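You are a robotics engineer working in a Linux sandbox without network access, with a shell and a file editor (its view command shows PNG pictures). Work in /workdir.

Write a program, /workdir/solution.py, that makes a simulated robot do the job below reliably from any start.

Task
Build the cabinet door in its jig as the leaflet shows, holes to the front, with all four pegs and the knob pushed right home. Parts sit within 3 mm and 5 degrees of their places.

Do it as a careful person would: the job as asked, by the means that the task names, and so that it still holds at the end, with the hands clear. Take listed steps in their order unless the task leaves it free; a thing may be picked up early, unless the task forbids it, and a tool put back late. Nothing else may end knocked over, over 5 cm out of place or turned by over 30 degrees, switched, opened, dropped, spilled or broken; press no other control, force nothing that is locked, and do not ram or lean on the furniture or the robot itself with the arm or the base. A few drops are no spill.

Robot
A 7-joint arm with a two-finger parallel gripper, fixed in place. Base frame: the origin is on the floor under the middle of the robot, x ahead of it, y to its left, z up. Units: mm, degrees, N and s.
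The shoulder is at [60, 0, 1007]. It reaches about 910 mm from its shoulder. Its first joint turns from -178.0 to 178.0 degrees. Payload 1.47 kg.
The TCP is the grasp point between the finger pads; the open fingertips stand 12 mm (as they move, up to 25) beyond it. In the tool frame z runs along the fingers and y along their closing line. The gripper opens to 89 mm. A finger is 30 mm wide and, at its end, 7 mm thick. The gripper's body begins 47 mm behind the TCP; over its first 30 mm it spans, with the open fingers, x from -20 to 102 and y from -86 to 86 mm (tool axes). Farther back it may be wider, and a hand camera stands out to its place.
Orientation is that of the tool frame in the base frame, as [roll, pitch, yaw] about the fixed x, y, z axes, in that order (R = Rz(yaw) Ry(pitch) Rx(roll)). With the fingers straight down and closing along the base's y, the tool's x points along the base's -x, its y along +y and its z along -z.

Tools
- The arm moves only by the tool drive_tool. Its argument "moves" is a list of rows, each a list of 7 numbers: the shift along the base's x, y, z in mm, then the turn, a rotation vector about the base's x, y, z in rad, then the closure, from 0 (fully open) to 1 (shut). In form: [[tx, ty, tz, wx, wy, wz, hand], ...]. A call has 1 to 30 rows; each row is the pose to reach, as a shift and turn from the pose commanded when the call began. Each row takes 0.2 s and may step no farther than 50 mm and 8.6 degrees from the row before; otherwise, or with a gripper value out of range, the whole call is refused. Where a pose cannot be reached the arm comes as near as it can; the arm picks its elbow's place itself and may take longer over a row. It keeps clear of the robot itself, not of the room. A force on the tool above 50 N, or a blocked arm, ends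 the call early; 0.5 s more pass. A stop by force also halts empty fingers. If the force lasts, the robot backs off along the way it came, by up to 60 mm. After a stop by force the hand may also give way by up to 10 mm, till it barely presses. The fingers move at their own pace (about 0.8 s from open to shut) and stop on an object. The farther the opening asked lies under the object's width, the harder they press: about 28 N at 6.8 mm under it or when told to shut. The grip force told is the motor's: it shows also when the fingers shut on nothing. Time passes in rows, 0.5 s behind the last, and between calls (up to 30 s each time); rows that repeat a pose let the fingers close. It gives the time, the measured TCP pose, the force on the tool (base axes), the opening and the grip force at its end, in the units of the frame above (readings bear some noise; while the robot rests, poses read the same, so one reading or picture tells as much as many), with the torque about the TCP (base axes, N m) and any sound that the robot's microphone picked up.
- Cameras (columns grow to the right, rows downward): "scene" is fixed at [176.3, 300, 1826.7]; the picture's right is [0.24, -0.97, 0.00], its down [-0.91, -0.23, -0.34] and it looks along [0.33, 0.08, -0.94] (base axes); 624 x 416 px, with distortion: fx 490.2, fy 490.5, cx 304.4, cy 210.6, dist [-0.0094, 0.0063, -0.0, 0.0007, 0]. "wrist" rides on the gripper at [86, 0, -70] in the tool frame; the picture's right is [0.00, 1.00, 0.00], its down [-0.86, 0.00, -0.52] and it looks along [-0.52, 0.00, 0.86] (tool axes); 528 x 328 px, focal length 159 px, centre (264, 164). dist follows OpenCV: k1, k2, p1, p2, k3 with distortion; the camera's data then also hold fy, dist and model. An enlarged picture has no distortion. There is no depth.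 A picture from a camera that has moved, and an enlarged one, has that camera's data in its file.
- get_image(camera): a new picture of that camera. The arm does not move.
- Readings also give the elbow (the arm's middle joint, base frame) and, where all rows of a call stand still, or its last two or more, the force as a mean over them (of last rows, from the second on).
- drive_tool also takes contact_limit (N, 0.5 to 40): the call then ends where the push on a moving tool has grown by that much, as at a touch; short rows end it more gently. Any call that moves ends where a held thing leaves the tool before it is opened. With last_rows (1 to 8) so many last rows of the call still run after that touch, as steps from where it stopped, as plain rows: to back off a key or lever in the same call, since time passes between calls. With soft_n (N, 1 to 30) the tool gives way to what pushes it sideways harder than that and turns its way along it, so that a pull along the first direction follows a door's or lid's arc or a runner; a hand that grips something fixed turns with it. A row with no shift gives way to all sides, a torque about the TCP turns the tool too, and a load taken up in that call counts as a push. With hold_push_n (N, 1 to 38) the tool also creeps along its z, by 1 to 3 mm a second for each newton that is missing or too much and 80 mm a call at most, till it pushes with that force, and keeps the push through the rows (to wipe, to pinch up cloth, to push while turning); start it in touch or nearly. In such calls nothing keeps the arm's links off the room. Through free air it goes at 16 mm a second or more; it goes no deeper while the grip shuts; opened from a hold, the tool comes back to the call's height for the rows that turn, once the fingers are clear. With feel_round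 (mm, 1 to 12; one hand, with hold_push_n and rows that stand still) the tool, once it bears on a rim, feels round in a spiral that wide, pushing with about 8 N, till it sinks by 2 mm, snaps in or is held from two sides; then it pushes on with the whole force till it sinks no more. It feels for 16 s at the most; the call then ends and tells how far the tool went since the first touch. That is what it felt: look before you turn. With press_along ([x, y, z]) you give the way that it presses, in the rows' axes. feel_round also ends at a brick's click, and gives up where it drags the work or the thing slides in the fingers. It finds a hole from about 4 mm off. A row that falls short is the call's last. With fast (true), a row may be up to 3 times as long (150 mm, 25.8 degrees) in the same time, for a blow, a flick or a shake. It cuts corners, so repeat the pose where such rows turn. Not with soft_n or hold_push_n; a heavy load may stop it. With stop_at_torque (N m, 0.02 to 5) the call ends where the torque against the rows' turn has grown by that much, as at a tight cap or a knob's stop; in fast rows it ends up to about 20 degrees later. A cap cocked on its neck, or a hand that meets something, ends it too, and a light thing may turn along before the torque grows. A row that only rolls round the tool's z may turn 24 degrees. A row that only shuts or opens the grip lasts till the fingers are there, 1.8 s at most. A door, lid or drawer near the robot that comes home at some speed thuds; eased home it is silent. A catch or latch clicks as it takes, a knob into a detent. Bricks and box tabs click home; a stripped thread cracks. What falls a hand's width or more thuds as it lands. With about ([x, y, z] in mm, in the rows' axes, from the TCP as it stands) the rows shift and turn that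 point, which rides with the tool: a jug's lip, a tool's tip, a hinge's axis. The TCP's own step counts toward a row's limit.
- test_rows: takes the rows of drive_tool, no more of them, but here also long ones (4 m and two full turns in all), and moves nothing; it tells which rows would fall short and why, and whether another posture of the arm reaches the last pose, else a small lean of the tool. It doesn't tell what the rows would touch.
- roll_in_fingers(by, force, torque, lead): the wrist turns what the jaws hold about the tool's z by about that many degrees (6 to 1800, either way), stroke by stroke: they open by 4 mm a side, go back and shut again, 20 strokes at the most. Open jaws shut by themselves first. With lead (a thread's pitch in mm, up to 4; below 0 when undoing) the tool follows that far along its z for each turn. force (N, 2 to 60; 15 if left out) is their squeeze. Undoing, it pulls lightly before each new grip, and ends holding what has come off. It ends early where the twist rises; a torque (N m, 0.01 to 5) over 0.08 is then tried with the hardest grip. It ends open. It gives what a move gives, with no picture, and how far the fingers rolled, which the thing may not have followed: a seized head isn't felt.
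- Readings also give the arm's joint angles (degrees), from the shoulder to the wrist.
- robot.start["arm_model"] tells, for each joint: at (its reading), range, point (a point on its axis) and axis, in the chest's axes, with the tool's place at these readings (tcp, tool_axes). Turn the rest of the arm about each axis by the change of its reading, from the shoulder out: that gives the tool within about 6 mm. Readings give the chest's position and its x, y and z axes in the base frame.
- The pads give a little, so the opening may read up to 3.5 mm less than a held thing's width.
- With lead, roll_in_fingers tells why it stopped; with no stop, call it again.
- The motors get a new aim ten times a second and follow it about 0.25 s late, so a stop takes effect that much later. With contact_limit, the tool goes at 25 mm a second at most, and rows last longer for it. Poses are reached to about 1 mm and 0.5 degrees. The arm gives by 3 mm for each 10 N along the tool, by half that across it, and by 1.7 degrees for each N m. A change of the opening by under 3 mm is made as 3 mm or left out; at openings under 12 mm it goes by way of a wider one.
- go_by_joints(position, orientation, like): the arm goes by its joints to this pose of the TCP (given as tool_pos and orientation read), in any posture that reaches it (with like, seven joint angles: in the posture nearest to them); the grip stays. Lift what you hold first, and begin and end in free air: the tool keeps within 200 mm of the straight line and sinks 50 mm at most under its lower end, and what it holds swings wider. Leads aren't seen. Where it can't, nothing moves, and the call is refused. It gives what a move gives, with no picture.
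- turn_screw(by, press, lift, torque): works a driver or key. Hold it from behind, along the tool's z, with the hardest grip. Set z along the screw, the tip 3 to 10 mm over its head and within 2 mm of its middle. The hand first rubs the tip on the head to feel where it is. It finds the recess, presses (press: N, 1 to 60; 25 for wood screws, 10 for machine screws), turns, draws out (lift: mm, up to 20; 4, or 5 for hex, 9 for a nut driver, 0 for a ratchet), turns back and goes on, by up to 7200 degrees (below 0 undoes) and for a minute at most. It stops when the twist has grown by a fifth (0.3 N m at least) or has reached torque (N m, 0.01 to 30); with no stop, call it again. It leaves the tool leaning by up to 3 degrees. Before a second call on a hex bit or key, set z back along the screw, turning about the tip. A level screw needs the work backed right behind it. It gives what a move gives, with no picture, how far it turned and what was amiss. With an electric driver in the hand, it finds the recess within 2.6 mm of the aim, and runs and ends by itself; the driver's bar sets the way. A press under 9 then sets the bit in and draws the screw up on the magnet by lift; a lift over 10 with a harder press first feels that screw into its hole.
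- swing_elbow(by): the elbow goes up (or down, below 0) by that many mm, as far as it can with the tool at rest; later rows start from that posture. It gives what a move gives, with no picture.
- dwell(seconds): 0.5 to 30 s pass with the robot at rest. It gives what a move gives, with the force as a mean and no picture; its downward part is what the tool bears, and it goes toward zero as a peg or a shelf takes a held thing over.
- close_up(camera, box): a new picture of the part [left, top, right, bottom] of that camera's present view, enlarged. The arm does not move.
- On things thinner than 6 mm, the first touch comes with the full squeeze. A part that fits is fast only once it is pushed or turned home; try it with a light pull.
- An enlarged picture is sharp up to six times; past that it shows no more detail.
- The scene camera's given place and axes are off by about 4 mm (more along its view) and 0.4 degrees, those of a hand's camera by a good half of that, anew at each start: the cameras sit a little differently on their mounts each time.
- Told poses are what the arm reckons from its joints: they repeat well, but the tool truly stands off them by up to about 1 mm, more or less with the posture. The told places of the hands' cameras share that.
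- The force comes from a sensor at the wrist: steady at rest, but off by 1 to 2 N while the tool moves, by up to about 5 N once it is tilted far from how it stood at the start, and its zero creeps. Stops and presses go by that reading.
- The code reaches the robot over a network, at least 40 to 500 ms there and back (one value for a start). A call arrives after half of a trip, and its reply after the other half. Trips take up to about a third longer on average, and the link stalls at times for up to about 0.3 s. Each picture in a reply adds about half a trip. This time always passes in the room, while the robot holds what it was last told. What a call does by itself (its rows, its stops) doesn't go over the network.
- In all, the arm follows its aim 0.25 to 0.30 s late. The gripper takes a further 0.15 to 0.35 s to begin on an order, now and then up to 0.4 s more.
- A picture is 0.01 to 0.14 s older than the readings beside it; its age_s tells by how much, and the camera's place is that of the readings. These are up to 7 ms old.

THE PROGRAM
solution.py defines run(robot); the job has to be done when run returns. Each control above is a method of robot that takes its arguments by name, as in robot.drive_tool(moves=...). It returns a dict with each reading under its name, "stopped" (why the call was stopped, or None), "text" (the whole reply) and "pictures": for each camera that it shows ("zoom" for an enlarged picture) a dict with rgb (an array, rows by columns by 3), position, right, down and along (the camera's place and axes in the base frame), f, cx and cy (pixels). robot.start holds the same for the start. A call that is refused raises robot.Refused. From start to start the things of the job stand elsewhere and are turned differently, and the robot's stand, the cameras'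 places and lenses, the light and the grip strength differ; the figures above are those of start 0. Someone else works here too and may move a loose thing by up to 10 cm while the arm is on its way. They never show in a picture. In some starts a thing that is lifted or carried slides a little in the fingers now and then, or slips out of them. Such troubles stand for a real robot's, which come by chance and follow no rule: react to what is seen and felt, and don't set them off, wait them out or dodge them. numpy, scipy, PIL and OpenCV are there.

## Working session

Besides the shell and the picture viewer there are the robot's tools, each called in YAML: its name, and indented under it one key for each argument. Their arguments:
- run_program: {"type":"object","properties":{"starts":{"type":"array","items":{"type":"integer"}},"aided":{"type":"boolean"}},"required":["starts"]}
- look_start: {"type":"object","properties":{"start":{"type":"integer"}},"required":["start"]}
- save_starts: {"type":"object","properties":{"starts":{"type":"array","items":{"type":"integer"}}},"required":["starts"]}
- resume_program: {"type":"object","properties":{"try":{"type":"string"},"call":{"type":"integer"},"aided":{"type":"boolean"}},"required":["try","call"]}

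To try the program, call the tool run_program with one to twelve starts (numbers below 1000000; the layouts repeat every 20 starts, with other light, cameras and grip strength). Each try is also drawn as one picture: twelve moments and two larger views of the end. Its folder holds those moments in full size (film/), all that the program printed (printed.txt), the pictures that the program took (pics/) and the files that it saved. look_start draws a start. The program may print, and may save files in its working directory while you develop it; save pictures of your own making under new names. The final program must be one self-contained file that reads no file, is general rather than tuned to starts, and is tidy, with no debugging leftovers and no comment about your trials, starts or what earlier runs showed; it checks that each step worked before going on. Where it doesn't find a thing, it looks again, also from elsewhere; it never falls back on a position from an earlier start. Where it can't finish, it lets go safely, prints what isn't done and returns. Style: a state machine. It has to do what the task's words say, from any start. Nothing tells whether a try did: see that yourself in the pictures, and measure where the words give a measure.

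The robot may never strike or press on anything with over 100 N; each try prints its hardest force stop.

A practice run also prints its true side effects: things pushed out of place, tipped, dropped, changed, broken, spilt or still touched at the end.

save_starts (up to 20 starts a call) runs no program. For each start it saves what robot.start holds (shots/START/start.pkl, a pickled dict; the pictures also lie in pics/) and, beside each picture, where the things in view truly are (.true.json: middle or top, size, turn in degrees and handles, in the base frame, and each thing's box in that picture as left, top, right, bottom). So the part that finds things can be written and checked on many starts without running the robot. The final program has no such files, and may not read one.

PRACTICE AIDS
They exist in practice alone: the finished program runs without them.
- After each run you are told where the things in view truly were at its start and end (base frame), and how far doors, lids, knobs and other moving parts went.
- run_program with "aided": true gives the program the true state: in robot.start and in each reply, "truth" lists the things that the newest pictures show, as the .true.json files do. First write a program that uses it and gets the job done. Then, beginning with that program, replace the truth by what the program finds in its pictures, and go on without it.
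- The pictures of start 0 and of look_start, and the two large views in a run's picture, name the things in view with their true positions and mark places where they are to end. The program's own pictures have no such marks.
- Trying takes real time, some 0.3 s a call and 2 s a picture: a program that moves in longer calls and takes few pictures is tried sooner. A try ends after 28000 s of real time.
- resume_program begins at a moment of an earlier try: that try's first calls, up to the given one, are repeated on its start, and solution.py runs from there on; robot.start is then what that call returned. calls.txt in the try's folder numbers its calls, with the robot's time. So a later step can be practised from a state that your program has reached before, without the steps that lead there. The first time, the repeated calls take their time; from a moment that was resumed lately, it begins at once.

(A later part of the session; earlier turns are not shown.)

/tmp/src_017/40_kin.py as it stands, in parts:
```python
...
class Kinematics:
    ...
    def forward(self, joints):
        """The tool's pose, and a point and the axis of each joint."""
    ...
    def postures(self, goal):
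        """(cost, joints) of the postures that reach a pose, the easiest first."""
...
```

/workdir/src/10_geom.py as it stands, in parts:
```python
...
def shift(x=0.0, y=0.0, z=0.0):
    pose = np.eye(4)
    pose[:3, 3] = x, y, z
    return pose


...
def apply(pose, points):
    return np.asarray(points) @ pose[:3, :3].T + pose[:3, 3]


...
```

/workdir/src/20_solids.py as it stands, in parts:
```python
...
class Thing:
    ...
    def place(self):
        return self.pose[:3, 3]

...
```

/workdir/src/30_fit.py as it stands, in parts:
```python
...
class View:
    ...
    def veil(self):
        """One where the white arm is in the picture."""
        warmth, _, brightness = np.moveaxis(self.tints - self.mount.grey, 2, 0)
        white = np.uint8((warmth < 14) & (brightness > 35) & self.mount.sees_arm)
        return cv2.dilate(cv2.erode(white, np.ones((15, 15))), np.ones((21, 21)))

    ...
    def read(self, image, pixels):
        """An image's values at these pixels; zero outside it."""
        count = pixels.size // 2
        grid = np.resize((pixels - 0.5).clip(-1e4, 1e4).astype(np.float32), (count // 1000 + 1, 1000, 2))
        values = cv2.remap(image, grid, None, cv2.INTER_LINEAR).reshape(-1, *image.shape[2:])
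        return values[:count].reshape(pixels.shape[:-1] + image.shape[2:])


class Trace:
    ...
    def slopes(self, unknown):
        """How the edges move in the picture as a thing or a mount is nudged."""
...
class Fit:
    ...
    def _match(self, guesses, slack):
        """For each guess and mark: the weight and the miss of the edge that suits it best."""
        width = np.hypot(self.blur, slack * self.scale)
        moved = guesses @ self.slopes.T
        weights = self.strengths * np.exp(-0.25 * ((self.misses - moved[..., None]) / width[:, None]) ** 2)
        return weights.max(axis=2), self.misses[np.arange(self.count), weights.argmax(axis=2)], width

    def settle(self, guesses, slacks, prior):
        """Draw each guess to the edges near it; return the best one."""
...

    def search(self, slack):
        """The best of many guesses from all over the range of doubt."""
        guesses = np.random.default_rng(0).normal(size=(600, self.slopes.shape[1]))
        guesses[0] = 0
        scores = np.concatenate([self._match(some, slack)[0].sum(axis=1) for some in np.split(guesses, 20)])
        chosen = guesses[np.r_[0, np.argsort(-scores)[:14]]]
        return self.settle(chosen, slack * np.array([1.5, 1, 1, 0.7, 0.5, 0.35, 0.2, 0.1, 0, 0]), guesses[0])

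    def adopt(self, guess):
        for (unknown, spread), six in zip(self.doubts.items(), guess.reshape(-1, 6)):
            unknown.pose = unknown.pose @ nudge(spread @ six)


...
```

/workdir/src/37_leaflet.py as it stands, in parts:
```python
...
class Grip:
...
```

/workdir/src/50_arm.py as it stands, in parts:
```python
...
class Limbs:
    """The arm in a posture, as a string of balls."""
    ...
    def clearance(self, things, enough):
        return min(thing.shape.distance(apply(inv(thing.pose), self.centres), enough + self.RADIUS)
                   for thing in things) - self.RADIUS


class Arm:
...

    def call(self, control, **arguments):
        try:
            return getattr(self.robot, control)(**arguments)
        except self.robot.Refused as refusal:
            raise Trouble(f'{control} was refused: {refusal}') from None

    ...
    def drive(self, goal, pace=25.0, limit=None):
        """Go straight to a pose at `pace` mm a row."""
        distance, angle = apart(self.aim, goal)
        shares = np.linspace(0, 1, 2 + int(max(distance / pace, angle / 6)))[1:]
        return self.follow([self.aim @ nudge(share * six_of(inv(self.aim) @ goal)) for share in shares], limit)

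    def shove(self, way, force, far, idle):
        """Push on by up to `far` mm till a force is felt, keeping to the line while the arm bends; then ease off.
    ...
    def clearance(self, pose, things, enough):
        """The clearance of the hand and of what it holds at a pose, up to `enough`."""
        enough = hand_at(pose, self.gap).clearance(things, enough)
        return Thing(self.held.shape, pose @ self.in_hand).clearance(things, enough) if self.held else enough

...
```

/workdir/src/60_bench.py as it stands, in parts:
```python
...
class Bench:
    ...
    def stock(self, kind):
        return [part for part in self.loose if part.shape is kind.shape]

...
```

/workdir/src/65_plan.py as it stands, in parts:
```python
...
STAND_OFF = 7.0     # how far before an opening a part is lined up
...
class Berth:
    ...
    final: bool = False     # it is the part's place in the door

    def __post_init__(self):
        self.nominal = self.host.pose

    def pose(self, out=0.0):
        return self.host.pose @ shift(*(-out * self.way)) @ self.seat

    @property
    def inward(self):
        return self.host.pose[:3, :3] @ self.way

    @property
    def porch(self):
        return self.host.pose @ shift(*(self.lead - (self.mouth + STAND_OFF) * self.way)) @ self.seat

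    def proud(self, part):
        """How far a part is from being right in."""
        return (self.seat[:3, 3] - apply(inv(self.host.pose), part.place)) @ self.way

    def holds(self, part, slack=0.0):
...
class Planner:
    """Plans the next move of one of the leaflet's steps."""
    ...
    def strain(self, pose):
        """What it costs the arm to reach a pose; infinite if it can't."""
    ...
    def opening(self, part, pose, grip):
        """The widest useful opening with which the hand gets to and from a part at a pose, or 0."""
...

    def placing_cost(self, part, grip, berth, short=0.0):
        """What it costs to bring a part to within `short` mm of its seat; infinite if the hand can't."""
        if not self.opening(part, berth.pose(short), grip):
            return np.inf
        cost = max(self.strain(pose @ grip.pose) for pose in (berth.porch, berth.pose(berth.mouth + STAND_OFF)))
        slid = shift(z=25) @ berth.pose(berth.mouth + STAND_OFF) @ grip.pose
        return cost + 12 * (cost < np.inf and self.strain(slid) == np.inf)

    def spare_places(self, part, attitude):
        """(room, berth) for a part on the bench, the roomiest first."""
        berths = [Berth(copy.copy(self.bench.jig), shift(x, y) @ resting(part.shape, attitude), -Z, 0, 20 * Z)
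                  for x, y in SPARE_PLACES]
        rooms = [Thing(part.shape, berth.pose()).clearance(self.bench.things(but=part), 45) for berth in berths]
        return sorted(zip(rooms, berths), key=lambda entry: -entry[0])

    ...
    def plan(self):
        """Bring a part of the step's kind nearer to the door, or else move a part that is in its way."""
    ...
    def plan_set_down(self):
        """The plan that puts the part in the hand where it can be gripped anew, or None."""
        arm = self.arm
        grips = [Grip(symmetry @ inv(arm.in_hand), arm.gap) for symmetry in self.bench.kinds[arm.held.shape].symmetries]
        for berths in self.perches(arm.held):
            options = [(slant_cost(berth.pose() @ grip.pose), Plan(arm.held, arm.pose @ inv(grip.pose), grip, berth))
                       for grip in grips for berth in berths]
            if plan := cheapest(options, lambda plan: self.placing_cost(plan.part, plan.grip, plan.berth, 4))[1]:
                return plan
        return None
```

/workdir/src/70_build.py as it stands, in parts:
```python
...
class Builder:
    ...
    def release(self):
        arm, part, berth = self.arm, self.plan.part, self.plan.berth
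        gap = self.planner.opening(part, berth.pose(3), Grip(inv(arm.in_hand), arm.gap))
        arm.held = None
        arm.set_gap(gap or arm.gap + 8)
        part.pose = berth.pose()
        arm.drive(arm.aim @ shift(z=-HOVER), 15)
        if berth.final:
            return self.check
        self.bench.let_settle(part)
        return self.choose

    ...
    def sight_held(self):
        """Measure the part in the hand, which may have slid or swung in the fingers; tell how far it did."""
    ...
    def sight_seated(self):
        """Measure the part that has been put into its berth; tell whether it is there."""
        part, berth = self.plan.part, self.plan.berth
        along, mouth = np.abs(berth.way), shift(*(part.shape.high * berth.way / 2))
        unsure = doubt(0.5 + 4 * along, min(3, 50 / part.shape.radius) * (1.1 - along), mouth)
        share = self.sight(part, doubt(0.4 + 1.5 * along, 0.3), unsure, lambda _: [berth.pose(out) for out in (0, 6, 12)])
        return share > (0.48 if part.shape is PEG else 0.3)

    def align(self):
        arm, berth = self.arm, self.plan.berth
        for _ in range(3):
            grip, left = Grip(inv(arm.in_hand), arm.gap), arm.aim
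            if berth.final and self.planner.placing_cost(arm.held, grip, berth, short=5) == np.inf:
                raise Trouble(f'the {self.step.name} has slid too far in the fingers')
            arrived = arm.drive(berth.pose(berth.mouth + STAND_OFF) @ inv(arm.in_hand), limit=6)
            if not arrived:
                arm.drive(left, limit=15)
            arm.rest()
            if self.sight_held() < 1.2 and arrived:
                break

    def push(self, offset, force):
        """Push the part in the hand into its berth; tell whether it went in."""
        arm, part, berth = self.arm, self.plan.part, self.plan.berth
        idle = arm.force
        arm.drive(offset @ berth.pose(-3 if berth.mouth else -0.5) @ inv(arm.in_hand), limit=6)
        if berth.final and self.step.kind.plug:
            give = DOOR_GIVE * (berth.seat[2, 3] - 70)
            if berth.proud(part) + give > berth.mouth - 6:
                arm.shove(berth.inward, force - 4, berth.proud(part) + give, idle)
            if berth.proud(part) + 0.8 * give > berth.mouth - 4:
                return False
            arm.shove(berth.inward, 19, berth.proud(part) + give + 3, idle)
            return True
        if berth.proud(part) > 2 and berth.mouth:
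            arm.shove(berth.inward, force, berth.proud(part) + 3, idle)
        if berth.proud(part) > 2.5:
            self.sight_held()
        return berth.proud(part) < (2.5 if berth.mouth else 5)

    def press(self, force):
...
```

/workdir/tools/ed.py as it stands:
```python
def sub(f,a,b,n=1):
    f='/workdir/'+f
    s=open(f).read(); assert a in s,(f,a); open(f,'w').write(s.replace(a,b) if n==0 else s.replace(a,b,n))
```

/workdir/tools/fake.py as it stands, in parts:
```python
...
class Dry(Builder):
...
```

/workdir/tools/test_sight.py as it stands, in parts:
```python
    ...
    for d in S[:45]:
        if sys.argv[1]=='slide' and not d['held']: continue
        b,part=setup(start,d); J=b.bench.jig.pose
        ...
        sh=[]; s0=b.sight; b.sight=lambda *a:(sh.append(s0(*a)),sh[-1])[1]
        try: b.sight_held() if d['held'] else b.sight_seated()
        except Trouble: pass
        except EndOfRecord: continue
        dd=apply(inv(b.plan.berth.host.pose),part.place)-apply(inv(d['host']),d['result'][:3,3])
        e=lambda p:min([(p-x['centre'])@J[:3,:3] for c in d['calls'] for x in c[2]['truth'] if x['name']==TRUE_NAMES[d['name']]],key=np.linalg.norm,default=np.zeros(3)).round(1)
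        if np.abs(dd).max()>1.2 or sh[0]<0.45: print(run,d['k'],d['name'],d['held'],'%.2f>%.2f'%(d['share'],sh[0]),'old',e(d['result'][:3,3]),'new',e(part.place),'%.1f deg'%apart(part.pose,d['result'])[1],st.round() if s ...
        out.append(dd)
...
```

View /workdir/v/one.jpg

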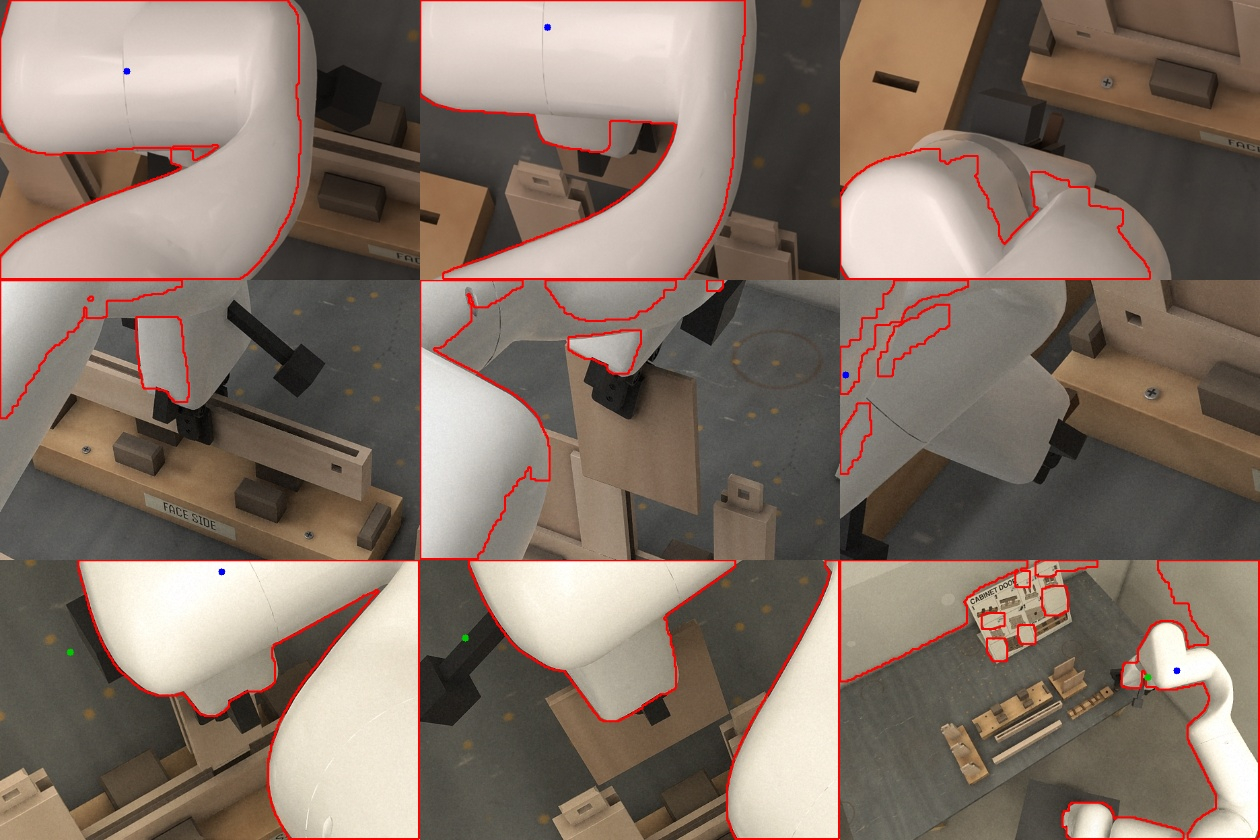

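```bash
cd /workdir && sed -i 's/(brightness > 35)/(brightness > 22)/' src/30_fit.py && sed -i "s/if sys.argv\[1\]=='slide' and not d\['held'\]: continue/if sys.argv[1]=='slide' and (not d['held'] or d['name'] in ('PEG','KNOB')): continue/; s/np.abs(dd).max()>1.2/np.abs(dd).max()>3/" tools/test_sight.py
export OMP_NUM_THREADS=1
(python3 tools/test_sight.py same 019_start18 019_start19 019_start20 019_start22 > /tmp/a.txt 2>&1 &
python3 tools/test_sight.py slide 019_start18 019_start19 019_start20 019_start22 > /tmp/b.txt 2>&1; wait); cat /tmp/a.txt; echo; cat /tmp/b.txt; cat tools/fakeall.sh
```

```text
019_start18 37 22s [0.02 0.05 0.05]
019_start19 180 PANEL True 0.66>0.68 old [-1.2  0.   3.8] new [-0.9 -0.2  2.5] 0.3 deg 
019_start19 200 PANEL True 0.69>0.68 old [-1.5 -0.2  2.8] new [-0.9 -0.3 -0.1] 0.3 deg 
019_start19 45 45s [0.1  0.15 0.37]
019_start20 137 PANEL True 0.47>0.67 old [ 9.3 -0.8  3.3] new [ 0.8 -0.3  0.2] 7.0 deg 
019_start20 297 PANEL False 0.66>0.67 old [ 1.7 -1.4  4.2] new [ 1.5 -1.5  0.4] 0.2 deg 
019_start20 358 PEG True 0.65>0.62 old [ 1.2 -0.1 -1. ] new [ 1.3 -3.1 -0.1] 0.5 deg 
019_start20 45 34s [0.06 0.11 0.24]
019_start22 211 KNOB_STILE True 0.84>0.86 old [0.  0.5 0. ] new [ 0.1  0.5 -0.2] 0.0 deg 
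019_start22 349 PEG True 0.62>0.69 old [-0.7  4.7 -2.1] new [-0.8  0.2 -0.7] 0.9 deg 
019_start22 45 27s [0.05 0.19 0.24]

019_start18 40 HINGE_STILE True 0.72>0.67 old [-0.3  0.   2.1] new [25.8 -0.   2.1] 0.1 deg [20. -8. -2.]
019_start18 160 PANEL True 0.67>0.58 old [-0.3  0.8  1. ] new [-0.2  0.8  7.9] 0.1 deg [  1. -17.   3.]
019_start18 14 28s [0.02 0.04 0.03]
019_start19 141 PANEL True 0.38>0.53 old [-0.3  0.1  0.3] new [-4.3 -0.  18.3] 0.4 deg [ 20. -15.  -0.]
019_start19 166 PANEL True 0.65>0.64 old [-0.5  0.3  3.1] new [ 0.4  0.2 -0.4] 0.3 deg [-21.   8.  12.]
019_start19 172 PANEL True 0.72>0.70 old [-3.8  0.7  4.9] new [-8.3  0.7  4.7] 2.0 deg [14. 17.  4.]
019_start19 176 PANEL True 0.63>0.63 old [-0.6  0.3  2.8] new [-0.3  0.1  0.8] 0.2 deg [-11.  12.  -8.]
019_start19 180 PANEL True 0.66>0.67 old [-1.2  0.   3.8] new [-0.6 -0.   0.9] 0.3 deg [ 15. -19.   9.]
019_start19 188 PANEL True 0.74>0.72 old [-2.5  0.5  4.5] new [-7.1  0.3  4.6] 0.9 deg [-15.  -5.  -5.]
019_start19 200 PANEL True 0.69>0.68 old [-1.5 -0.2  2.8] new [-0.7 -0.3 -0.1] 0.2 deg [-17.   6.  -3.]
019_start19 26 56s [0.32 0.22 0.76]
019_start20 61 END_RAIL True 0.72>0.68 old [ 1.  -1.1 -1.1] new [ 0.8 -1.1  2.2] 1.1 deg [-8. -8.  2.]
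019_start20 137 PANEL True 0.47>0.65 old [ 9.3 -0.8  3.3] new [ 0.8 -0.4  0.2] 7.0 deg [ 0. 13. -6.]
019_start20 289 PANEL True 0.67>0.61 old [ 1.  -0.6  1.2] new [ 2.1 -0.5 -2.5] 1.9 deg [ 5. 13.  4.]
019_start20 25 52s [0.07 0.09 0.44]
019_start22 37 HINGE_STILE True 0.80>0.82 old [-0.7 -0.3 -0.3] new [-9.6 -0.4  0.1] 0.1 deg [-16. -12.   2.]
019_start22 40 HINGE_STILE True 0.86>0.80 old [-1.2 -0.   0.2] new [-10.2  -0.   -0.1] 0.1 deg [-5. 13.  3.]
019_start22 13 31s [0.19 0.12 0.31]
cd /workdir; (timeout 550 python3 tools/fake.py $1 > /tmp/o1 2>&1 & timeout 550 python3 tools/fake.py $2 > /tmp/o2 2>&1; wait); cat /tmp/o1 /tmp/o2 | uniq | sed -E 's/[A-Z]{3} c0 g16 0\/-?[0-9]+>0\/-?[0-9]+ s[0-5],[0-5] \| //g; s/PEG c[0-9]+ g1[06] 25\/[0-9]+v>25\/90v s[0-9],[0-9] \| //g' | cut -c1-420
```

```bash
cd /workdir && python3 - <<'E'
import sys; sys.path.insert(0,'tools')
from ed import sub
f='src/30_fit.py'
s=open(f).read(); a=s.index("    def search(self, slack):"); b=s.index("    def adopt(self")
open(f,'w').write(s[:a]+'''    def _sift(self, start, strays, slack):
        """Settle a guess and the most promising of some that stray from it."""
        guesses = np.vstack([start, start + strays])
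        scores = np.concatenate([self._match(some, slack)[0].sum(axis=1) for some in np.array_split(guesses, 20)])
        chosen = guesses[np.r_[0, np.argsort(-scores)[:2 + len(strays) // 50]]]
        return self.settle(chosen, slack * np.array([1.5, 1, 1, 0.7, 0.5, 0.35, 0.2, 0.1, 0, 0]), 0 * start)

    def search(self, slack):
        """The best of many guesses: from all over the range of doubt, then from along the first unknown's axes."""
        axes = np.eye(self.slopes.shape[1])
        best = self._sift(0 * axes[0], np.random.default_rng(0).normal(size=(600, len(axes))), slack)
        return self._sift(best, np.kron(np.linspace(-4.5, 4.5, 36)[:, None], axes[:3]), slack / 6)

'''+s[b:])
E
export OMP_NUM_THREADS=1
(python3 tools/test_sight.py same 019_start18 019_start19 019_start20 019_start22 > /tmp/a.txt 2>&1 &
python3 tools/test_sight.py slide 019_start18 019_start19 019_start20 019_start22 > /tmp/b.txt 2>&1; wait); cat /tmp/a.txt; echo; cat /tmp/b.txt
```

```text
019_start18 37 24s [0.02 0.11 0.09]
019_start19 180 PANEL True 0.66>0.68 old [-1.2  0.   3.8] new [-0.9 -0.2  2.5] 0.3 deg 
019_start19 200 PANEL True 0.69>0.70 old [-1.5 -0.2  2.8] new [-0.8 -0.3  0.3] 0.2 deg 
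019_start19 45 43s [0.15 0.15 0.37]
019_start20 137 PANEL True 0.47>0.67 old [ 9.3 -0.8  3.3] new [ 0.8 -0.3  0.1] 7.0 deg 
019_start20 297 PANEL False 0.66>0.67 old [ 1.7 -1.4  4.2] new [ 1.5 -1.5  0.4] 0.2 deg 
019_start20 358 PEG True 0.65>0.62 old [ 1.2 -0.1 -1. ] new [ 1.3 -3.1 -0.1] 0.5 deg 
019_start20 45 35s [0.06 0.1  0.24]
019_start22 211 KNOB_STILE True 0.84>0.86 old [0.  0.5 0. ] new [ 0.1  0.5 -0.2] 0.0 deg 
019_start22 349 PEG True 0.62>0.68 old [-0.7  4.7 -2.1] new [-0.8  0.2 -0.7] 0.9 deg 
019_start22 45 31s [0.05 0.21 0.24]

019_start18 40 HINGE_STILE True 0.72>0.67 old [-0.3  0.   2.1] new [25.8 -0.   2.1] 0.1 deg [20. -8. -2.]
019_start18 62 END_RAIL True 0.67>0.53 old [0.  0.3 2.8] new [ 0.1  0.4 -7.4] 0.3 deg [-21.  11.   1.]
019_start18 160 PANEL True 0.67>0.58 old [-0.3  0.8  1. ] new [-0.2  0.8  7.9] 0.1 deg [  1. -17.   3.]
019_start18 14 30s [0.04 0.05 0.05]
019_start19 62 END_RAIL True 0.59>0.51 old [0.6 0.6 0.3] new [0.2 0.5 3.7] 2.1 deg [ 13. -14.   8.]
019_start19 116 END_RAIL True 0.75>0.62 old [-0.3 -0.4  0.7] new [ -0.6  -0.4 -14.2] 2.9 deg [10. 15. -6.]
019_start19 166 PANEL True 0.65>0.63 old [-0.5  0.3  3.1] new [ 0.4  0.2 -0.4] 0.3 deg [-21.   8.  12.]
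019_start19 172 PANEL True 0.72>0.69 old [-3.8  0.7  4.9] new [-8.   0.6  5. ] 3.0 deg [14. 17.  4.]
019_start19 176 PANEL True 0.63>0.63 old [-0.6  0.3  2.8] new [-0.3  0.1  0.8] 0.2 deg [-11.  12.  -8.]
019_start19 180 PANEL True 0.66>0.67 old [-1.2  0.   3.8] new [-0.6 -0.   0.8] 0.3 deg [ 15. -19.   9.]
019_start19 188 PANEL True 0.74>0.72 old [-2.5  0.5  4.5] new [-7.1  0.3  4.6] 0.9 deg [-15.  -5.  -5.]
019_start19 200 PANEL True 0.69>0.68 old [-1.5 -0.2  2.8] new [-0.8 -0.3 -0. ] 0.2 deg [-17.   6.  -3.]
019_start19 210 PANEL True 0.63>0.60 old [-1.2  0.1  2.9] new [-0.8  0.   0.6] 0.3 deg [16.  6.  9.]
019_start19 26 58s [0.33 0.2  0.74]
019_start20 61 END_RAIL True 0.72>0.68 old [ 1.  -1.1 -1.1] new [ 0.8 -1.1  2.1] 1.0 deg [-8. -8.  2.]
019_start20 137 PANEL True 0.47>0.65 old [ 9.3 -0.8  3.3] new [ 0.8 -0.4  0.2] 7.0 deg [ 0. 13. -6.]
019_start20 193 PANEL True 0.79>0.70 old [ 3.5 -1.8 -0.6] new [ 3.1 -1.8  4.4] 1.5 deg [-13.  21.   7.]
019_start20 289 PANEL True 0.67>0.60 old [ 1.  -0.6  1.2] new [ 2.1 -0.5 -2.5] 1.9 deg [ 5. 13.  4.]
019_start20 25 60s [0.09 0.08 0.3 ]
019_start22 37 HINGE_STILE True 0.80>0.82 old [-0.7 -0.3 -0.3] new [-9.6 -0.4  0.1] 0.1 deg [-16. -12.   2.]
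019_start22 40 HINGE_STILE True 0.86>0.80 old [-1.2 -0.   0.2] new [-10.2  -0.   -0.1] 0.1 deg [-5. 13.  3.]
019_start22 13 32s [0.27 0.12 0.35]
```

```bash
cd /workdir && export OMP_NUM_THREADS=1 && sh tools/fakeall.sh "0 2" "12 6"
```

```text
0 21s swings 937 END c15 g16 18/89v>18/89v s0,0 | PAN c6 g16 30/-180v>30/180v s0,0 | PAN c1 g16 0/0>0/0 s0,0 | KNO c19 g16 45/59^>45/90v s0,1
2 35s swings 951 PAN c3 g16 15/-180^>15/-180^ s0,0 | KNO c40 g16 18/131v>63/0^ PERCH s0,5 | KNO c10 g16 0/0>18/90v s0,0
approach: there is no way to grip the right panel
Traceback (most recent call last):
  File "/workdir/tools/fake.py", line 58, in <module>
    t=time.time(); b=Dry(s); b.find_jig=b.choose; b.run()
                                                  ~~~~~^^
  File "/workdir/src/70_build.py", line 34, in run
    state = state()
  File "/workdir/src/70_build.py", line 77, in look_around
    here[0].learn_grey()
    ^^^^^^^^^^^^^^^^^^
AttributeError: 'NoneType' object has no attribute 'learn_grey'
```

```bash
cd /workdir && OMP_NUM_THREADS=1 python3 tools/one_sight.py 019_start22 40 -5 13 3; cat tools/fake.py
```

```text
0.28 sup 0.38 n181 [ -5.3   0.4 -12.8  -0.   -2.8  -0.4] [0.74 0.82] [0.35]
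0.80 sup 0.66 n168 [-9.   0.  -0.2  0.   0.1  0. ] [0.9  0.82] [0.75]
# kinematic dry run of planner + travel on the 20 layouts (dev only)
exec(open('/workdir/tools/data.py').read())
NAMES={id(v):k for k,v in list(globals().items()) if isinstance(v,Shape)}
def layout(s):
    T=json.load(open(glob.glob(f'/workdir/shots/{s}/pics/*scene*.true.json')[0]))
    T=T if isinstance(T,list) else T.get('things',T)
    m=[t for t in T if t['name']=='middle rail'][0]; R=turn(Z,m['yaw'])
    J=shift(*(np.array(m['centre'])-apply(R,[-245,-60,89])))@R
    S={'hinge stile':HINGE_STILE,'knob stile':KNOB_STILE,'end rail':END_RAIL,'middle rail':MIDDLE_RAIL,'door panel':PANEL,'square peg':PEG,'wooden knob':KNOB}
    parts=[]
    for t in T:
        if t['name'] in S:
            p=shift(*t['centre'])@turn(Z,t['yaw'])
            if t['name']=='square peg' and abs((inv(J)@p)[1,1])<0.7: p=p@turn(Z,90)
            if t['name']=='wooden knob':
                if s in (6,14,17): p=shift(*t['centre'])@R@turn(Z,{6:108,14:161,17:-13}[s])
                p=p@(turn(X,-90) if t['tilt']==0 else turn(X,90) if t['tilt']==180 else turn(X,-KNOB_LEAN))
                if t['tilt']: p=shift(z=740)@resting(KNOB,p)
            parts.append(Thing(S[t['name']],p))
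    return J,parts
class Fake:
    class Refused(Exception): pass
    def __init__(self,s):
        self.start=pickle.load(open(f'/workdir/shots/{s}/start.pkl','rb')); self.k=Kinematics(self.start); self.k.low-=6; self.k.high+=6
        self.j=np.array(self.start['joint angles']); self.p=self.k.forward(self.j)[0]; self.g=88.7; self.b=None; self.n=0
    def reply(self,text=''):
        return {'tool_pos':self.p[:3,3],'orientation':Rotation.from_matrix(self.p[:3,:3]).as_euler('xyz',degrees=True),'joint angles':self.j,'ft_force':[0,0,0],'finger_gap':self.g,'stopped':None,'text':text}
    def drive_tool(self,moves,**k):
        p0=self.p.copy(); self.n+=len(moves); assert len(moves)<=30
        for m in np.array(moves):
            p=p0.copy(); p[:3,3]+=m[:3]; p[:3,:3]=Rotation.from_rotvec(m[3:6]).as_matrix()@p[:3,:3]
            d,a=apart(p,self.p); assert d<49 and a<8.5,(d,a)
            j=self.k.solve(p,self.j,relax=False)
            if j is None: print('OOR',self.j); return self.reply('out of reach')
            self.p,self.j=p,j
        self.g=max(88.8*(1-m[6]),self.b.plan.grip.width if self.b.plan else 0)
        return self.reply()
    def swing_elbow(self,by):
        j=self.k.solve(self.p,self.j); self.j=self.j if j is None else j; return self.reply()
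    def go_by_joints(self,position,orientation,like):
        self.n+=1
        self.p=shift(*position); self.p[:3,:3]=Rotation.from_euler('xyz',orientation,degrees=True).as_matrix(); self.j=np.array(like); return self.reply()
class Dry(Builder):
    def __init__(self,s,steps=None):
        r=Fake(s); r.b=self; self.r=r
        Builder.__init__(self,r); J,parts=layout(s)
        self.bench=b=Bench(Thing(JIG,J),self.steps); b.loose=parts
        b.fixtures.update({RAIL_RACK:Thing(RAIL_RACK,J@shift(-245,-60)),PANEL_RACK:Thing(PANEL_RACK,J@shift(260,-10)),TRAY:Thing(TRAY,J@shift(290,-140))})
        self.eyes.look=lambda *a:None; b.confirm=lambda *a:True; self.out=[]
    def sight(self,*a): return 1
    def grasp(self):
        p=self.plan; J=self.bench.jig.pose; t=inv(J)@p.pick; e=p.berth.seat@p.grip.pose
        d=lambda t:'%d/%d%s'%(np.degrees(np.arccos(np.clip(-t[2,2],-1,1)))+.5,heading(t[:3,2]) if t[2,2]>-.99 else heading(t[:3,0]),'^' if t[2,0]>.1 else 'v' if t[2,0]<-.1 else '')
        self.out.append('%s c%.0f g%d %s>%s%s s%.0f,%.0f'%(NAMES[id(p.part.shape)][:3],p.grip.cost,p.gap-p.grip.width,d(t),d(e),'' if p.berth.final else ' PERCH',self.planner.strain(p.hover),self.planner.strain(p.berth.porch@p.grip.pose)))
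        return Builder.grasp(self)
if __name__=='__main__':
    for s in map(int,sys.argv[1:]):
        t=time.time(); b=Dry(s); b.find_jig=b.choose; b.run()
        print(s,'%.0fs'%(time.time()-t),'swings',b.r.n,' | '.join(b.out))
```

View /workdir/v/one.jpg

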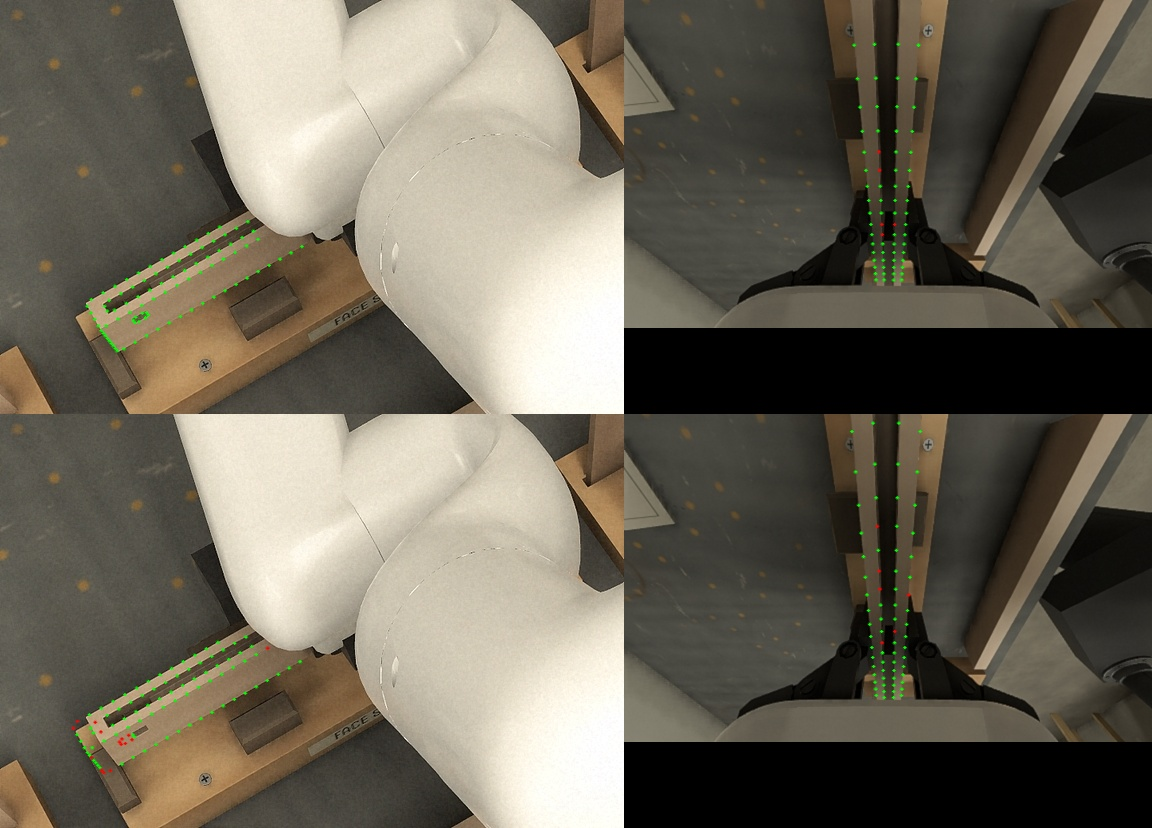

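```bash
cd /workdir && python3 - <<'E'
import sys; sys.path.insert(0,'tools')
from ed import sub
sub('tools/test_sight.py',"        try: b.sight_held() if d['held'] else b.sight_seated()\n","""        try:
            b.sight_held() if d['held'] else b.sight_seated()
            if sys.argv[1]=='slide': b.arm.robot.k=0; del sh[:]; b.sight_held()
""")
E
export OMP_NUM_THREADS=1
(python3 tools/test_sight.py slide 019_start18 019_start19 019_start20 019_start22 > /tmp/b.txt 2>&1 &
python3 - <<'E'
__name__='x'
exec(open('/workdir/tools/fake.py').read())
b=Dry(12); B=b.bench
for s in b.steps[:5]:
    p=B.stock(s.kind)[0]; B.loose.remove(p); s.part=p; p.pose=B.jig.pose@s.seat
P=Planner(b.arm,B,b.steps[5])
for g in b.steps[5].kind.grips[:42]:
    for nm,pose in (('porch',P.home.porch),('mouth',P.home.pose(153))):
        ps=b.arm.kinematics.postures(pose@g.pose)
        if nm=='mouth' and ps: print(round(g.cost),nm,[(round(c),[round(Limbs(b.arm.kinematics,j).clearance([t],50)) for t in (B.bounds,P.home.host)]) for c,j in ps],ps[0][1].round(), P.opening(B.stock(b.steps[5].kind)[0],P.home.pose(),g))
E
wait); cat /tmp/b.txt
```

```text
10 mouth [(19, [50, 50])] [ 57.  39. -23.  57. -31.  82.  87.] 0
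7 mouth [(14, [50, 50])] [ 47.  42. -15.  45. -19.  89.  80.] 22
7 mouth [(15, [50, 50])] [  47.   42.  -15.   45.  -20.   89. -100.] 0
10 mouth [(19, [50, 50])] [ 56.  39. -23.  57. -31.  82. -93.] 0
9 mouth [(19, [50, 50])] [ 56.  39. -23.  59. -31.  81.  87.] 0
6 mouth [(14, [50, 50])] [ 47.  41. -15.  48. -20.  87.  81.] 0
6 mouth [(14, [50, 50])] [ 47.  41. -15.  48. -20.  87. -99.] 0
9 mouth [(19, [50, 50])] [ 56.  38. -23.  59. -31.  81. -92.] 0
10 mouth [(19, [50, 50])] [ 56.  38. -23.  60. -31.  79.  88.] 0
7 mouth [(14, [50, 50])] [ 47.  40. -15.  51. -20.  85.  81.] 0
7 mouth [(14, [50, 50])] [ 46.  40. -15.  50. -20.  85. -99.] 0
10 mouth [(19, [50, 50])] [ 55.  38. -23.  60. -31.  79. -92.] 0
019_start18 40 HINGE_STILE True 0.72>0.67 old [-0.3  0.   2.1] new [25.8 -0.   2.1] 0.1 deg [20. -8. -2.]
019_start18 14 37s [0.02 0.05 0.02]
019_start19 166 PANEL True 0.65>0.64 old [-0.5  0.3  3.1] new [ 0.5  0.1 -0.4] 0.4 deg [-21.   8.  12.]
019_start19 172 PANEL True 0.72>0.73 old [-3.8  0.7  4.9] new [3.  0.4 5.4] 2.8 deg [14. 17.  4.]
019_start19 176 PANEL True 0.63>0.63 old [-0.6  0.3  2.8] new [-0.3  0.   0.9] 0.3 deg [-11.  12.  -8.]
019_start19 180 PANEL True 0.66>0.67 old [-1.2  0.   3.8] new [-0.7 -0.1  1.7] 0.3 deg [ 15. -19.   9.]
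019_start19 188 PANEL True 0.74>0.72 old [-2.5  0.5  4.5] new [-7.5  0.3  4.4] 1.3 deg [-15.  -5.  -5.]
019_start19 200 PANEL True 0.69>0.69 old [-1.5 -0.2  2.8] new [-0.8 -0.3  0.1] 0.3 deg [-17.   6.  -3.]
019_start19 26 88s [0.25 0.19 0.69]
019_start20 137 PANEL True 0.47>0.67 old [ 9.3 -0.8  3.3] new [ 0.8 -0.3  0.2] 7.0 deg [ 0. 13. -6.]
019_start20 289 PANEL True 0.67>0.66 old [ 1.  -0.6  1.2] new [ 0.5 -0.7 -1.1] 0.3 deg [ 5. 13.  4.]
019_start20 25 66s [0.04 0.08 0.17]
019_start22 13 39s [0.11 0.12 0.23]
```

```bash
cd /workdir && python3 - <<'E'
import sys; sys.path.insert(0,'tools')
from ed import sub
f='src/65_plan.py'
s=open(f).read(); a=s.index("    def placing_cost("); b=s.index("    def spare_places(")
open(f,'w').write(s[:a]+'''    def shortfall(self, part, grip, berth):
        """How far before its seat a part must be let go, for want of room for the hand; infinite if too far.

        A long way in guides it for the rest, and more is allowed once the part is in the hand."""
        most = max(berth.mouth / 5 - 4.5, 0) + 8 * (part is self.arm.held)
        return next((out for out in range(0, int(most) + 1, 4) if self.opening(part, berth.pose(out), grip)), np.inf)

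    def placing_cost(self, part, grip, berth):
        """What it costs to bring a part into a berth; infinite if the hand can't."""
        cost, before = self.shortfall(part, grip, berth), berth.pose(berth.mouth + STAND_OFF) @ grip.pose
        if cost < np.inf:
            cost += max(self.strain(berth.porch @ grip.pose), self.strain(before))
        return cost + 16 * (cost < np.inf and self.strain(shift(z=25) @ before) == np.inf)

'''+s[b:])
sub(f,"self.placing_cost(plan.part, plan.grip, plan.berth, 4)","self.placing_cost(plan.part, plan.grip, plan.berth)")
f='src/70_build.py'
sub(f,"self.planner.placing_cost(arm.held, grip, berth, short=5)","self.planner.placing_cost(arm.held, arm.grip, berth)")
sub(f,"            grip, left = Grip(inv(arm.in_hand), arm.gap), arm.aim\n","            left = arm.aim\n")
sub(f,'''        gap = self.planner.opening(part, berth.pose(3), Grip(inv(arm.in_hand), arm.gap))
''','''        gap = self.planner.opening(part, berth.pose(max(berth.proud(part), 0) + 3), arm.grip)
''')
sub(f,'''        idle = arm.force
        arm.drive(offset @ berth.pose(-3 if berth.mouth else -0.5) @ inv(arm.in_hand), limit=6)
''','''        idle, short = arm.force, min(self.planner.shortfall(part, arm.grip, berth), berth.mouth / 4)
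        arm.drive(offset @ berth.pose(short or (-3 if berth.mouth else -0.5)) @ inv(arm.in_hand), limit=6)
''')
sub(f,'''        if berth.proud(part) > 2 and berth.mouth:
            arm.shove(berth.inward, force, berth.proud(part) + 3, idle)
        if berth.proud(part) > 2.5:
            self.sight_held()
        return berth.proud(part) < (2.5 if berth.mouth else 5)
''','''        if berth.proud(part) > short + 2 and berth.mouth:
            arm.shove(berth.inward, force, berth.proud(part) - short + 3, idle)
        if berth.proud(part) > short + 2.5:
            self.sight_held()
        return berth.proud(part) < short + (2.5 if berth.mouth else 9)
''')
sub('src/50_arm.py','''    def call(self, control''','''    @property
    def grip(self):
        return Grip(inv(self.in_hand), self.gap)

    def call(self, control''')
E
export OMP_NUM_THREADS=1 && sh tools/fakeall.sh "0 14 16" "12 17 6"
```

```text
0 23s swings 937 END c15 g16 18/89v>18/89v s0,0 | PAN c6 g16 30/-180v>30/180v s0,0 | PAN c1 g16 0/0>0/0 s0,0 | KNO c19 g16 45/59^>45/90v s0,1
approach: there is no way to grip the right panel
Traceback (most recent call last):
  File "/workdir/tools/fake.py", line 58, in <module>
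    t=time.time(); b=Dry(s); b.find_jig=b.choose; b.run()
                                                  ~~~~~^^
  File "/workdir/src/70_build.py", line 34, in run
    state = state()
  File "/workdir/src/70_build.py", line 77, in look_around
    here[0].learn_grey()
    ^^^^^^^^^^^^^^^^^^
AttributeError: 'NoneType' object has no attribute 'learn_grey'
approach: there is no way to grip the right panel
Traceback (most recent call last):
  File "/workdir/tools/fake.py", line 58, in <module>
    t=time.time(); b=Dry(s); b.find_jig=b.choose; b.run()
                                                  ~~~~~^^
  File "/workdir/src/70_build.py", line 34, in run
    state = state()
  File "/workdir/src/70_build.py", line 77, in look_around
    here[0].learn_grey()
    ^^^^^^^^^^^^^^^^^^
AttributeError: 'NoneType' object has no attribute 'learn_grey'
```

```bash
cd /workdir && cat > tools/panelreach.py <<'E'
__name__='x'
exec(open('/workdir/tools/fake.py').read())
for st in (12,14,0,16):
  b=Dry(st); B=b.bench
  for s in b.steps[:5]:
    p=B.stock(s.kind)[0]; B.loose.remove(p); s.part=p; p.pose=B.jig.pose@s.seat
  P=Planner(b.arm,B,b.steps[5]); part=B.stock(b.steps[5].kind)[0]
  print(st,'jig',B.jig.place.round(),'shoulder in jig',apply(inv(B.jig.pose),[60,0,1007]).round())
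  for g in b.steps[5].kind.grips[:42]:
    sh=P.shortfall(part,g,P.home)
    if sh<np.inf and g.pose[0,0]<0: print('  ',g.pose[:3,3].round(),g.pose[:3,2].round(2),sh,[round(min(99,P.strain(p@g.pose))) for p in (P.home.porch,P.home.pose(125),P.home.pose(140),P.home.pose(153),P.home.pose(178))],'pick',[(P.opening(part,part.pose@s,g),round(min(99,P.strain(part.pose@s@g.pose@shift(z=-60))))) for s in HALF_TURNS[:2]]) if st in (12,14) else 0
E
OMP_NUM_THREADS=1 python3 tools/panelreach.py; sed -n 45,70p src/40_kin.py
```

```text
12 jig [591. 378. 740.] shoulder in jig [-108. -643.  267.]
   [-8. -0. 54.] [-0.71 -0.   -0.71] 8 [99, 99, 99, 99, 99] pick [(22, 99), (0, 99)]
   [-6. -0. 53.] [-0.5  -0.   -0.87] 0 [99, 99, 99, 99, 99] pick [(22, 99), (22, 0)]
   [-3. -0. 52.] [-0.26 -0.   -0.97] 0 [99, 99, 99, 99, 99] pick [(22, 99), (22, 99)]
   [ 0.  0. 51.] [ 0.  0. -1.] 0 [0, 99, 99, 99, 99] pick [(0, 99), (22, 99)]
   [ 3.  0. 52.] [ 0.26  0.   -0.97] 0 [0, 0, 99, 99, 99] pick [(0, 99), (22, 99)]
   [ 6.  0. 53.] [ 0.5   0.   -0.87] 16 [0, 0, 0, 0, 99] pick [(0, 0), (22, 99)]
   [-15.  -0.  47.] [-0.71 -0.   -0.71] 24 [99, 99, 99, 99, 99] pick [(22, 99), (0, 99)]
   [-11.  -0.  44.] [-0.5  -0.   -0.87] 4 [99, 99, 99, 99, 99] pick [(22, 99), (22, 99)]
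   [-6. -0. 42.] [-0.26 -0.   -0.97] 0 [0, 99, 99, 99, 99] pick [(22, 99), (22, 99)]
   [ 0.  0. 41.] [ 0.  0. -1.] 0 [0, 99, 99, 99, 99] pick [(0, 99), (22, 99)]
   [ 6.  0. 42.] [ 0.26  0.   -0.97] 4 [0, 0, 2, 99, 99] pick [(0, 99), (22, 99)]
   [11.  0. 44.] [ 0.5   0.   -0.87] 24 [0, 0, 0, 0, 3] pick [(0, 99), (22, 99)]
   [-8. -0. 32.] [-0.26 -0.   -0.97] 0 [0, 99, 99, 99, 99] pick [(22, 99), (22, 99)]
   [ 0.  0. 31.] [ 0.  0. -1.] 0 [0, 99, 99, 99, 99] pick [(0, 99), (22, 99)]
   [ 8.  0. 32.] [ 0.26  0.   -0.97] 16 [0, 0, 0, 2, 99] pick [(0, 99), (22, 99)]
14 jig [591. 378. 740.] shoulder in jig [-108. -643.  267.]
   [-8. -0. 54.] [-0.71 -0.   -0.71] 8 [99, 99, 99, 99, 99] pick [(22, 99), (0, 99)]
   [-6. -0. 53.] [-0.5  -0.   -0.87] 0 [99, 99, 99, 99, 99] pick [(22, 99), (22, 0)]
   [-3. -0. 52.] [-0.26 -0.   -0.97] 0 [99, 99, 99, 99, 99] pick [(22, 99), (22, 99)]
   [ 0.  0. 51.] [ 0.  0. -1.] 0 [0, 99, 99, 99, 99] pick [(0, 99), (22, 99)]
   [ 3.  0. 52.] [ 0.26  0.   -0.97] 0 [0, 0, 99, 99, 99] pick [(0, 99), (22, 99)]
   [ 6.  0. 53.] [ 0.5   0.   -0.87] 16 [0, 0, 0, 0, 99] pick [(0, 0), (22, 99)]
   [-15.  -0.  47.] [-0.71 -0.   -0.71] 24 [99, 99, 99, 99, 99] pick [(22, 99), (0, 99)]
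   [-11.  -0.  44.] [-0.5  -0.   -0.87] 4 [99, 99, 99, 99, 99] pick [(22, 99), (22, 99)]
   [-6. -0. 42.] [-0.26 -0.   -0.97] 0 [0, 99, 99, 99, 99] pick [(22, 99), (22, 99)]
   [ 0.  0. 41.] [ 0.  0. -1.] 0 [0, 99, 99, 99, 99] pick [(0, 99), (22, 99)]
   [ 6.  0. 42.] [ 0.26  0.   -0.97] 4 [0, 0, 2, 99, 99] pick [(0, 99), (22, 99)]
   [11.  0. 44.] [ 0.5   0.   -0.87] 24 [0, 0, 0, 0, 3] pick [(0, 99), (22, 99)]
   [-8. -0. 32.] [-0.26 -0.   -0.97] 0 [0, 99, 99, 99, 99] pick [(22, 99), (22, 99)]
   [ 0.  0. 31.] [ 0.  0. -1.] 0 [0, 99, 99, 99, 99] pick [(0, 99), (22, 99)]
   [ 8.  0. 32.] [ 0.26  0.   -0.97] 16 [0, 0, 0, 2, 99] pick [(0, 99), (22, 99)]
0 jig [485. 484. 740.] shoulder in jig [  42. -643.  267.]
16 jig [485. 484. 740.] shoulder in jig [  42. -643.  267.]
            pose, points, axes = self.forward(joints)
            miss = np.r_[goal[:3, 3] - pose[:3, 3], 5 * six_of(goal @ inv(pose))[3:]]
            slopes = np.vstack([np.radians(np.cross(axes, pose[:3, 3] - points)).T, 5 * axes.T])
            residuals, eases = self.strain(joints, relax)
            normal = 30 * slopes.T @ slopes + eases.T @ eases + 0.5 * np.eye(7)
            step = np.linalg.solve(normal, 30 * slopes.T @ miss - eases.T @ residuals)
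            size = np.abs(step).max()
            joints += step * min(1.0, 25 / max(size, 1e-9))
            if size < 0.2:
                break
        room = np.minimum(joints - self.low, self.high - joints).min()
        cramped = (np.linalg.norm((points[4] - points[0])[:2]) < self.NEAREST
                   or relax and np.linalg.norm(points[3, :2] - self.MAST) < 135)
        return joints if room > 3 and np.linalg.norm(miss) < 3 and not cramped else None

    def postures(self, goal):
        """(cost, joints) of the postures that reach a pose, the easiest first."""
        bearing = heading(apply(goal, [0, 0, -200]) - self.points[0])
        found = []
        for roll in (-120, 120):
            joints = self.solve(goal, [bearing, 20, 0, 100, 0, 50, roll])
            if joints is not None and all(np.abs(joints - other).max() > 10 for _, other in found):
                found.append((np.linalg.norm(self.strain(joints)[0]), joints))
        return sorted(found, key=lambda entry: entry[0])
```

```bash
cd /workdir && cat > tools/panelreach.py <<'E'
__name__='x'
exec(open('/workdir/tools/fake.py').read())
b=Dry(12); B=b.bench
for s in b.steps[:4]:
    p=B.stock(s.kind)[0]; B.loose.remove(p); s.part=p; p.pose=B.jig.pose@s.seat
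Ps=[Planner(b.arm,B,b.steps[k]) for k in (4,5)]; parts=sorted(B.stock(b.steps[5].kind),key=lambda p:apply(inv(B.jig.pose),p.place)[1]); P=Ps[0]
r=lambda x:round(min(99,x))
for g in b.steps[5].kind.grips[:42]:
    if g.pose[0,2]>-0.1: print('  ',g.pose[:3,3].round(),'axis %.2f cam %.0f'%(g.pose[0,2],np.sign(g.pose[0,0])),'place',[r(P.placing_cost(parts[0],g,P.home)) for P in Ps],'pick',[(P.opening(part,part.pose,g),r(P.strain(part.pose@g.pose)),r(P.strain(part.pose@g.pose@shift(z=-60)))) for part in parts])
k=b.arm.kinematics
for j4 in (10,15,20,23,26,30,33,36,40,45): 
    p=k.forward(np.array([0,30,0,j4,0,50,0.]))[1]; print(j4,np.linalg.norm(p[4]-p[1]).round(1),end='; ')
print(b.r.start['arm_model']['range'])
E
OMP_NUM_THREADS=1 python3 tools/panelreach.py; grep -h "reach" runs/01[5-9]*/log.txt | cut -c1-330 | head
```

```text
   [ 8. -0. 54.] axis 0.71 cam 1 place [11, 11] pick [(0, 99, 99), (0, 99, 99)]
   [ 6. -0. 53.] axis 0.50 cam 1 place [17, 16] pick [(22, 99, 0), (22, 99, 0)]
   [ 3. -0. 52.] axis 0.26 cam 1 place [99, 99] pick [(22, 99, 0), (22, 99, 99)]
   [ 0.  0. 51.] axis 0.00 cam -1 place [99, 99] pick [(22, 0, 2), (0, 99, 99)]
   [ 0.  0. 51.] axis 0.00 cam 1 place [99, 99] pick [(22, 0, 1), (22, 99, 99)]
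   [ 3.  0. 52.] axis 0.26 cam -1 place [99, 99] pick [(22, 99, 0), (0, 99, 99)]
   [ 6.  0. 53.] axis 0.50 cam -1 place [17, 16] pick [(22, 99, 0), (0, 99, 0)]
   [ 8.  0. 54.] axis 0.71 cam -1 place [15, 15] pick [(0, 99, 99), (0, 99, 99)]
   [15. -0. 47.] axis 0.71 cam 1 place [27, 27] pick [(0, 99, 99), (0, 99, 99)]
   [11. -0. 44.] axis 0.50 cam 1 place [20, 4] pick [(22, 99, 99), (22, 99, 99)]
   [ 6. -0. 42.] axis 0.26 cam 1 place [17, 99] pick [(22, 99, 0), (22, 99, 99)]
   [ 0.  0. 41.] axis 0.00 cam -1 place [99, 99] pick [(22, 0, 0), (0, 99, 99)]
   [ 0.  0. 41.] axis 0.00 cam 1 place [99, 99] pick [(22, 0, 0), (22, 99, 99)]
   [ 6.  0. 42.] axis 0.26 cam -1 place [21, 99] pick [(22, 99, 0), (0, 99, 99)]
   [11.  0. 44.] axis 0.50 cam -1 place [16, 0] pick [(22, 99, 99), (0, 99, 99)]
   [15.  0. 47.] axis 0.71 cam -1 place [99, 99] pick [(0, 99, 99), (0, 99, 99)]
   [22. -0. 40.] axis 0.71 cam 1 place [99, 99] pick [(0, 99, 99), (0, 99, 99)]
   [16. -0. 35.] axis 0.50 cam 1 place [99, 99] pick [(22, 99, 99), (22, 99, 99)]
   [ 8. -0. 32.] axis 0.26 cam 1 place [16, 99] pick [(22, 99, 0), (22, 99, 99)]
   [ 0.  0. 31.] axis 0.00 cam -1 place [17, 99] pick [(22, 0, 0), (0, 99, 99)]
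   [ 0.  0. 31.] axis 0.00 cam 1 place [17, 99] pick [(22, 0, 0), (22, 99, 99)]
   [ 8.  0. 32.] axis 0.26 cam -1 place [32, 99] pick [(22, 0, 0), (0, 99, 99)]
   [16.  0. 35.] axis 0.50 cam -1 place [99, 99] pick [(22, 99, 99), (0, 99, 99)]
   [22.  0. 40.] axis 0.71 cam -1 place [99, 99] pick [(0, 99, 99), (0, 99, 99)]
10 644.7; 15 647.2; 20 648.5; 23 648.7; 26 648.5; 30 647.5; 33 646.3; 36 644.6; 40 641.6; 45 636.8; [[-175.0, 175.0], [-116.0, 118.0], [-175.0, 175.0], [-3.0, 181.0], [-175.0, 175.0], [-95.0, 178.0], [-175.0, 175.0]]
  t7.2 30 [ 21.  -5. -16. 111.  11.  64.  42.] plan [  3.  -5.   1. 112.  13.  64.  40.] err 0.7 0.2 | would fall short: row 24, 25, 26, 27, 28, 29, 30 (row 24: joint 7 at its end (1 is at the shoulder); short by 3.0 mm and 114.0 degrees; another posture of the arm reaches the last pose) | 
  t11.5 15 [ 12.   9. -23. 107.  30.  54. 108.] plan [-20.   8.  12. 108.  24.  52. 112.] err 0.6 0.1 | every row is in reach | 
  t14.8 10 [ 16.  -1. -16. 115.  19.  53.  60.] plan [ 15.  -1. -15. 115.  19.  53.  59.] err 0.6 0.2 | every row is in reach | 
  t18.0 10 [ 28. -12. -16. 123.   6.  51.  12.] plan [ 18. -11.  -7. 123.   9.  51.  11.] err 0.6 0.3 | every row is in reach | 
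  t21.0 9 [ 34. -21. -13. 130.  -7.  50. -25.] plan [ 20. -20.   0. 130.   0.  50. -30.] err 0.2 0.3 | every row is in reach | 
  t23.5 5 [ 42. -22. -14. 133.  -8.  47. -53.] plan [ 39. -22. -12. 133.  -7.  47. -54.] err 0.5 0.2 | every row is in reach | 
  t25.6 5 [ 51. -23. -18. 136. -12.  45. -80.] plan [ 43. -22. -11. 136.  -8.  44. -83.] err 0.5 0.1 | every row is in reach | 
  t27.9 5 [  59.  -25.  -20.  139.  -14.   42. -108.] plan [  48.  -23.  -10.  139.   -8.   41. -112.] err 0.8 0.2 | every row is in reach | 
  t30.5 5 [  67.  -26.  -23.  141.  -18.   40. -135.] plan [  53.  -24.   -9.  142.   -8.   38. -142.] err 1.0 0.3 | every row is in reach | 
  t32.8 5 [  75.  -28.  -25.  144.  -22.   38. -161.] plan [  57.  -25.   -8.  145.   -9.   36. -171.] err 0.4 0.4 | every row is in reach | 
```

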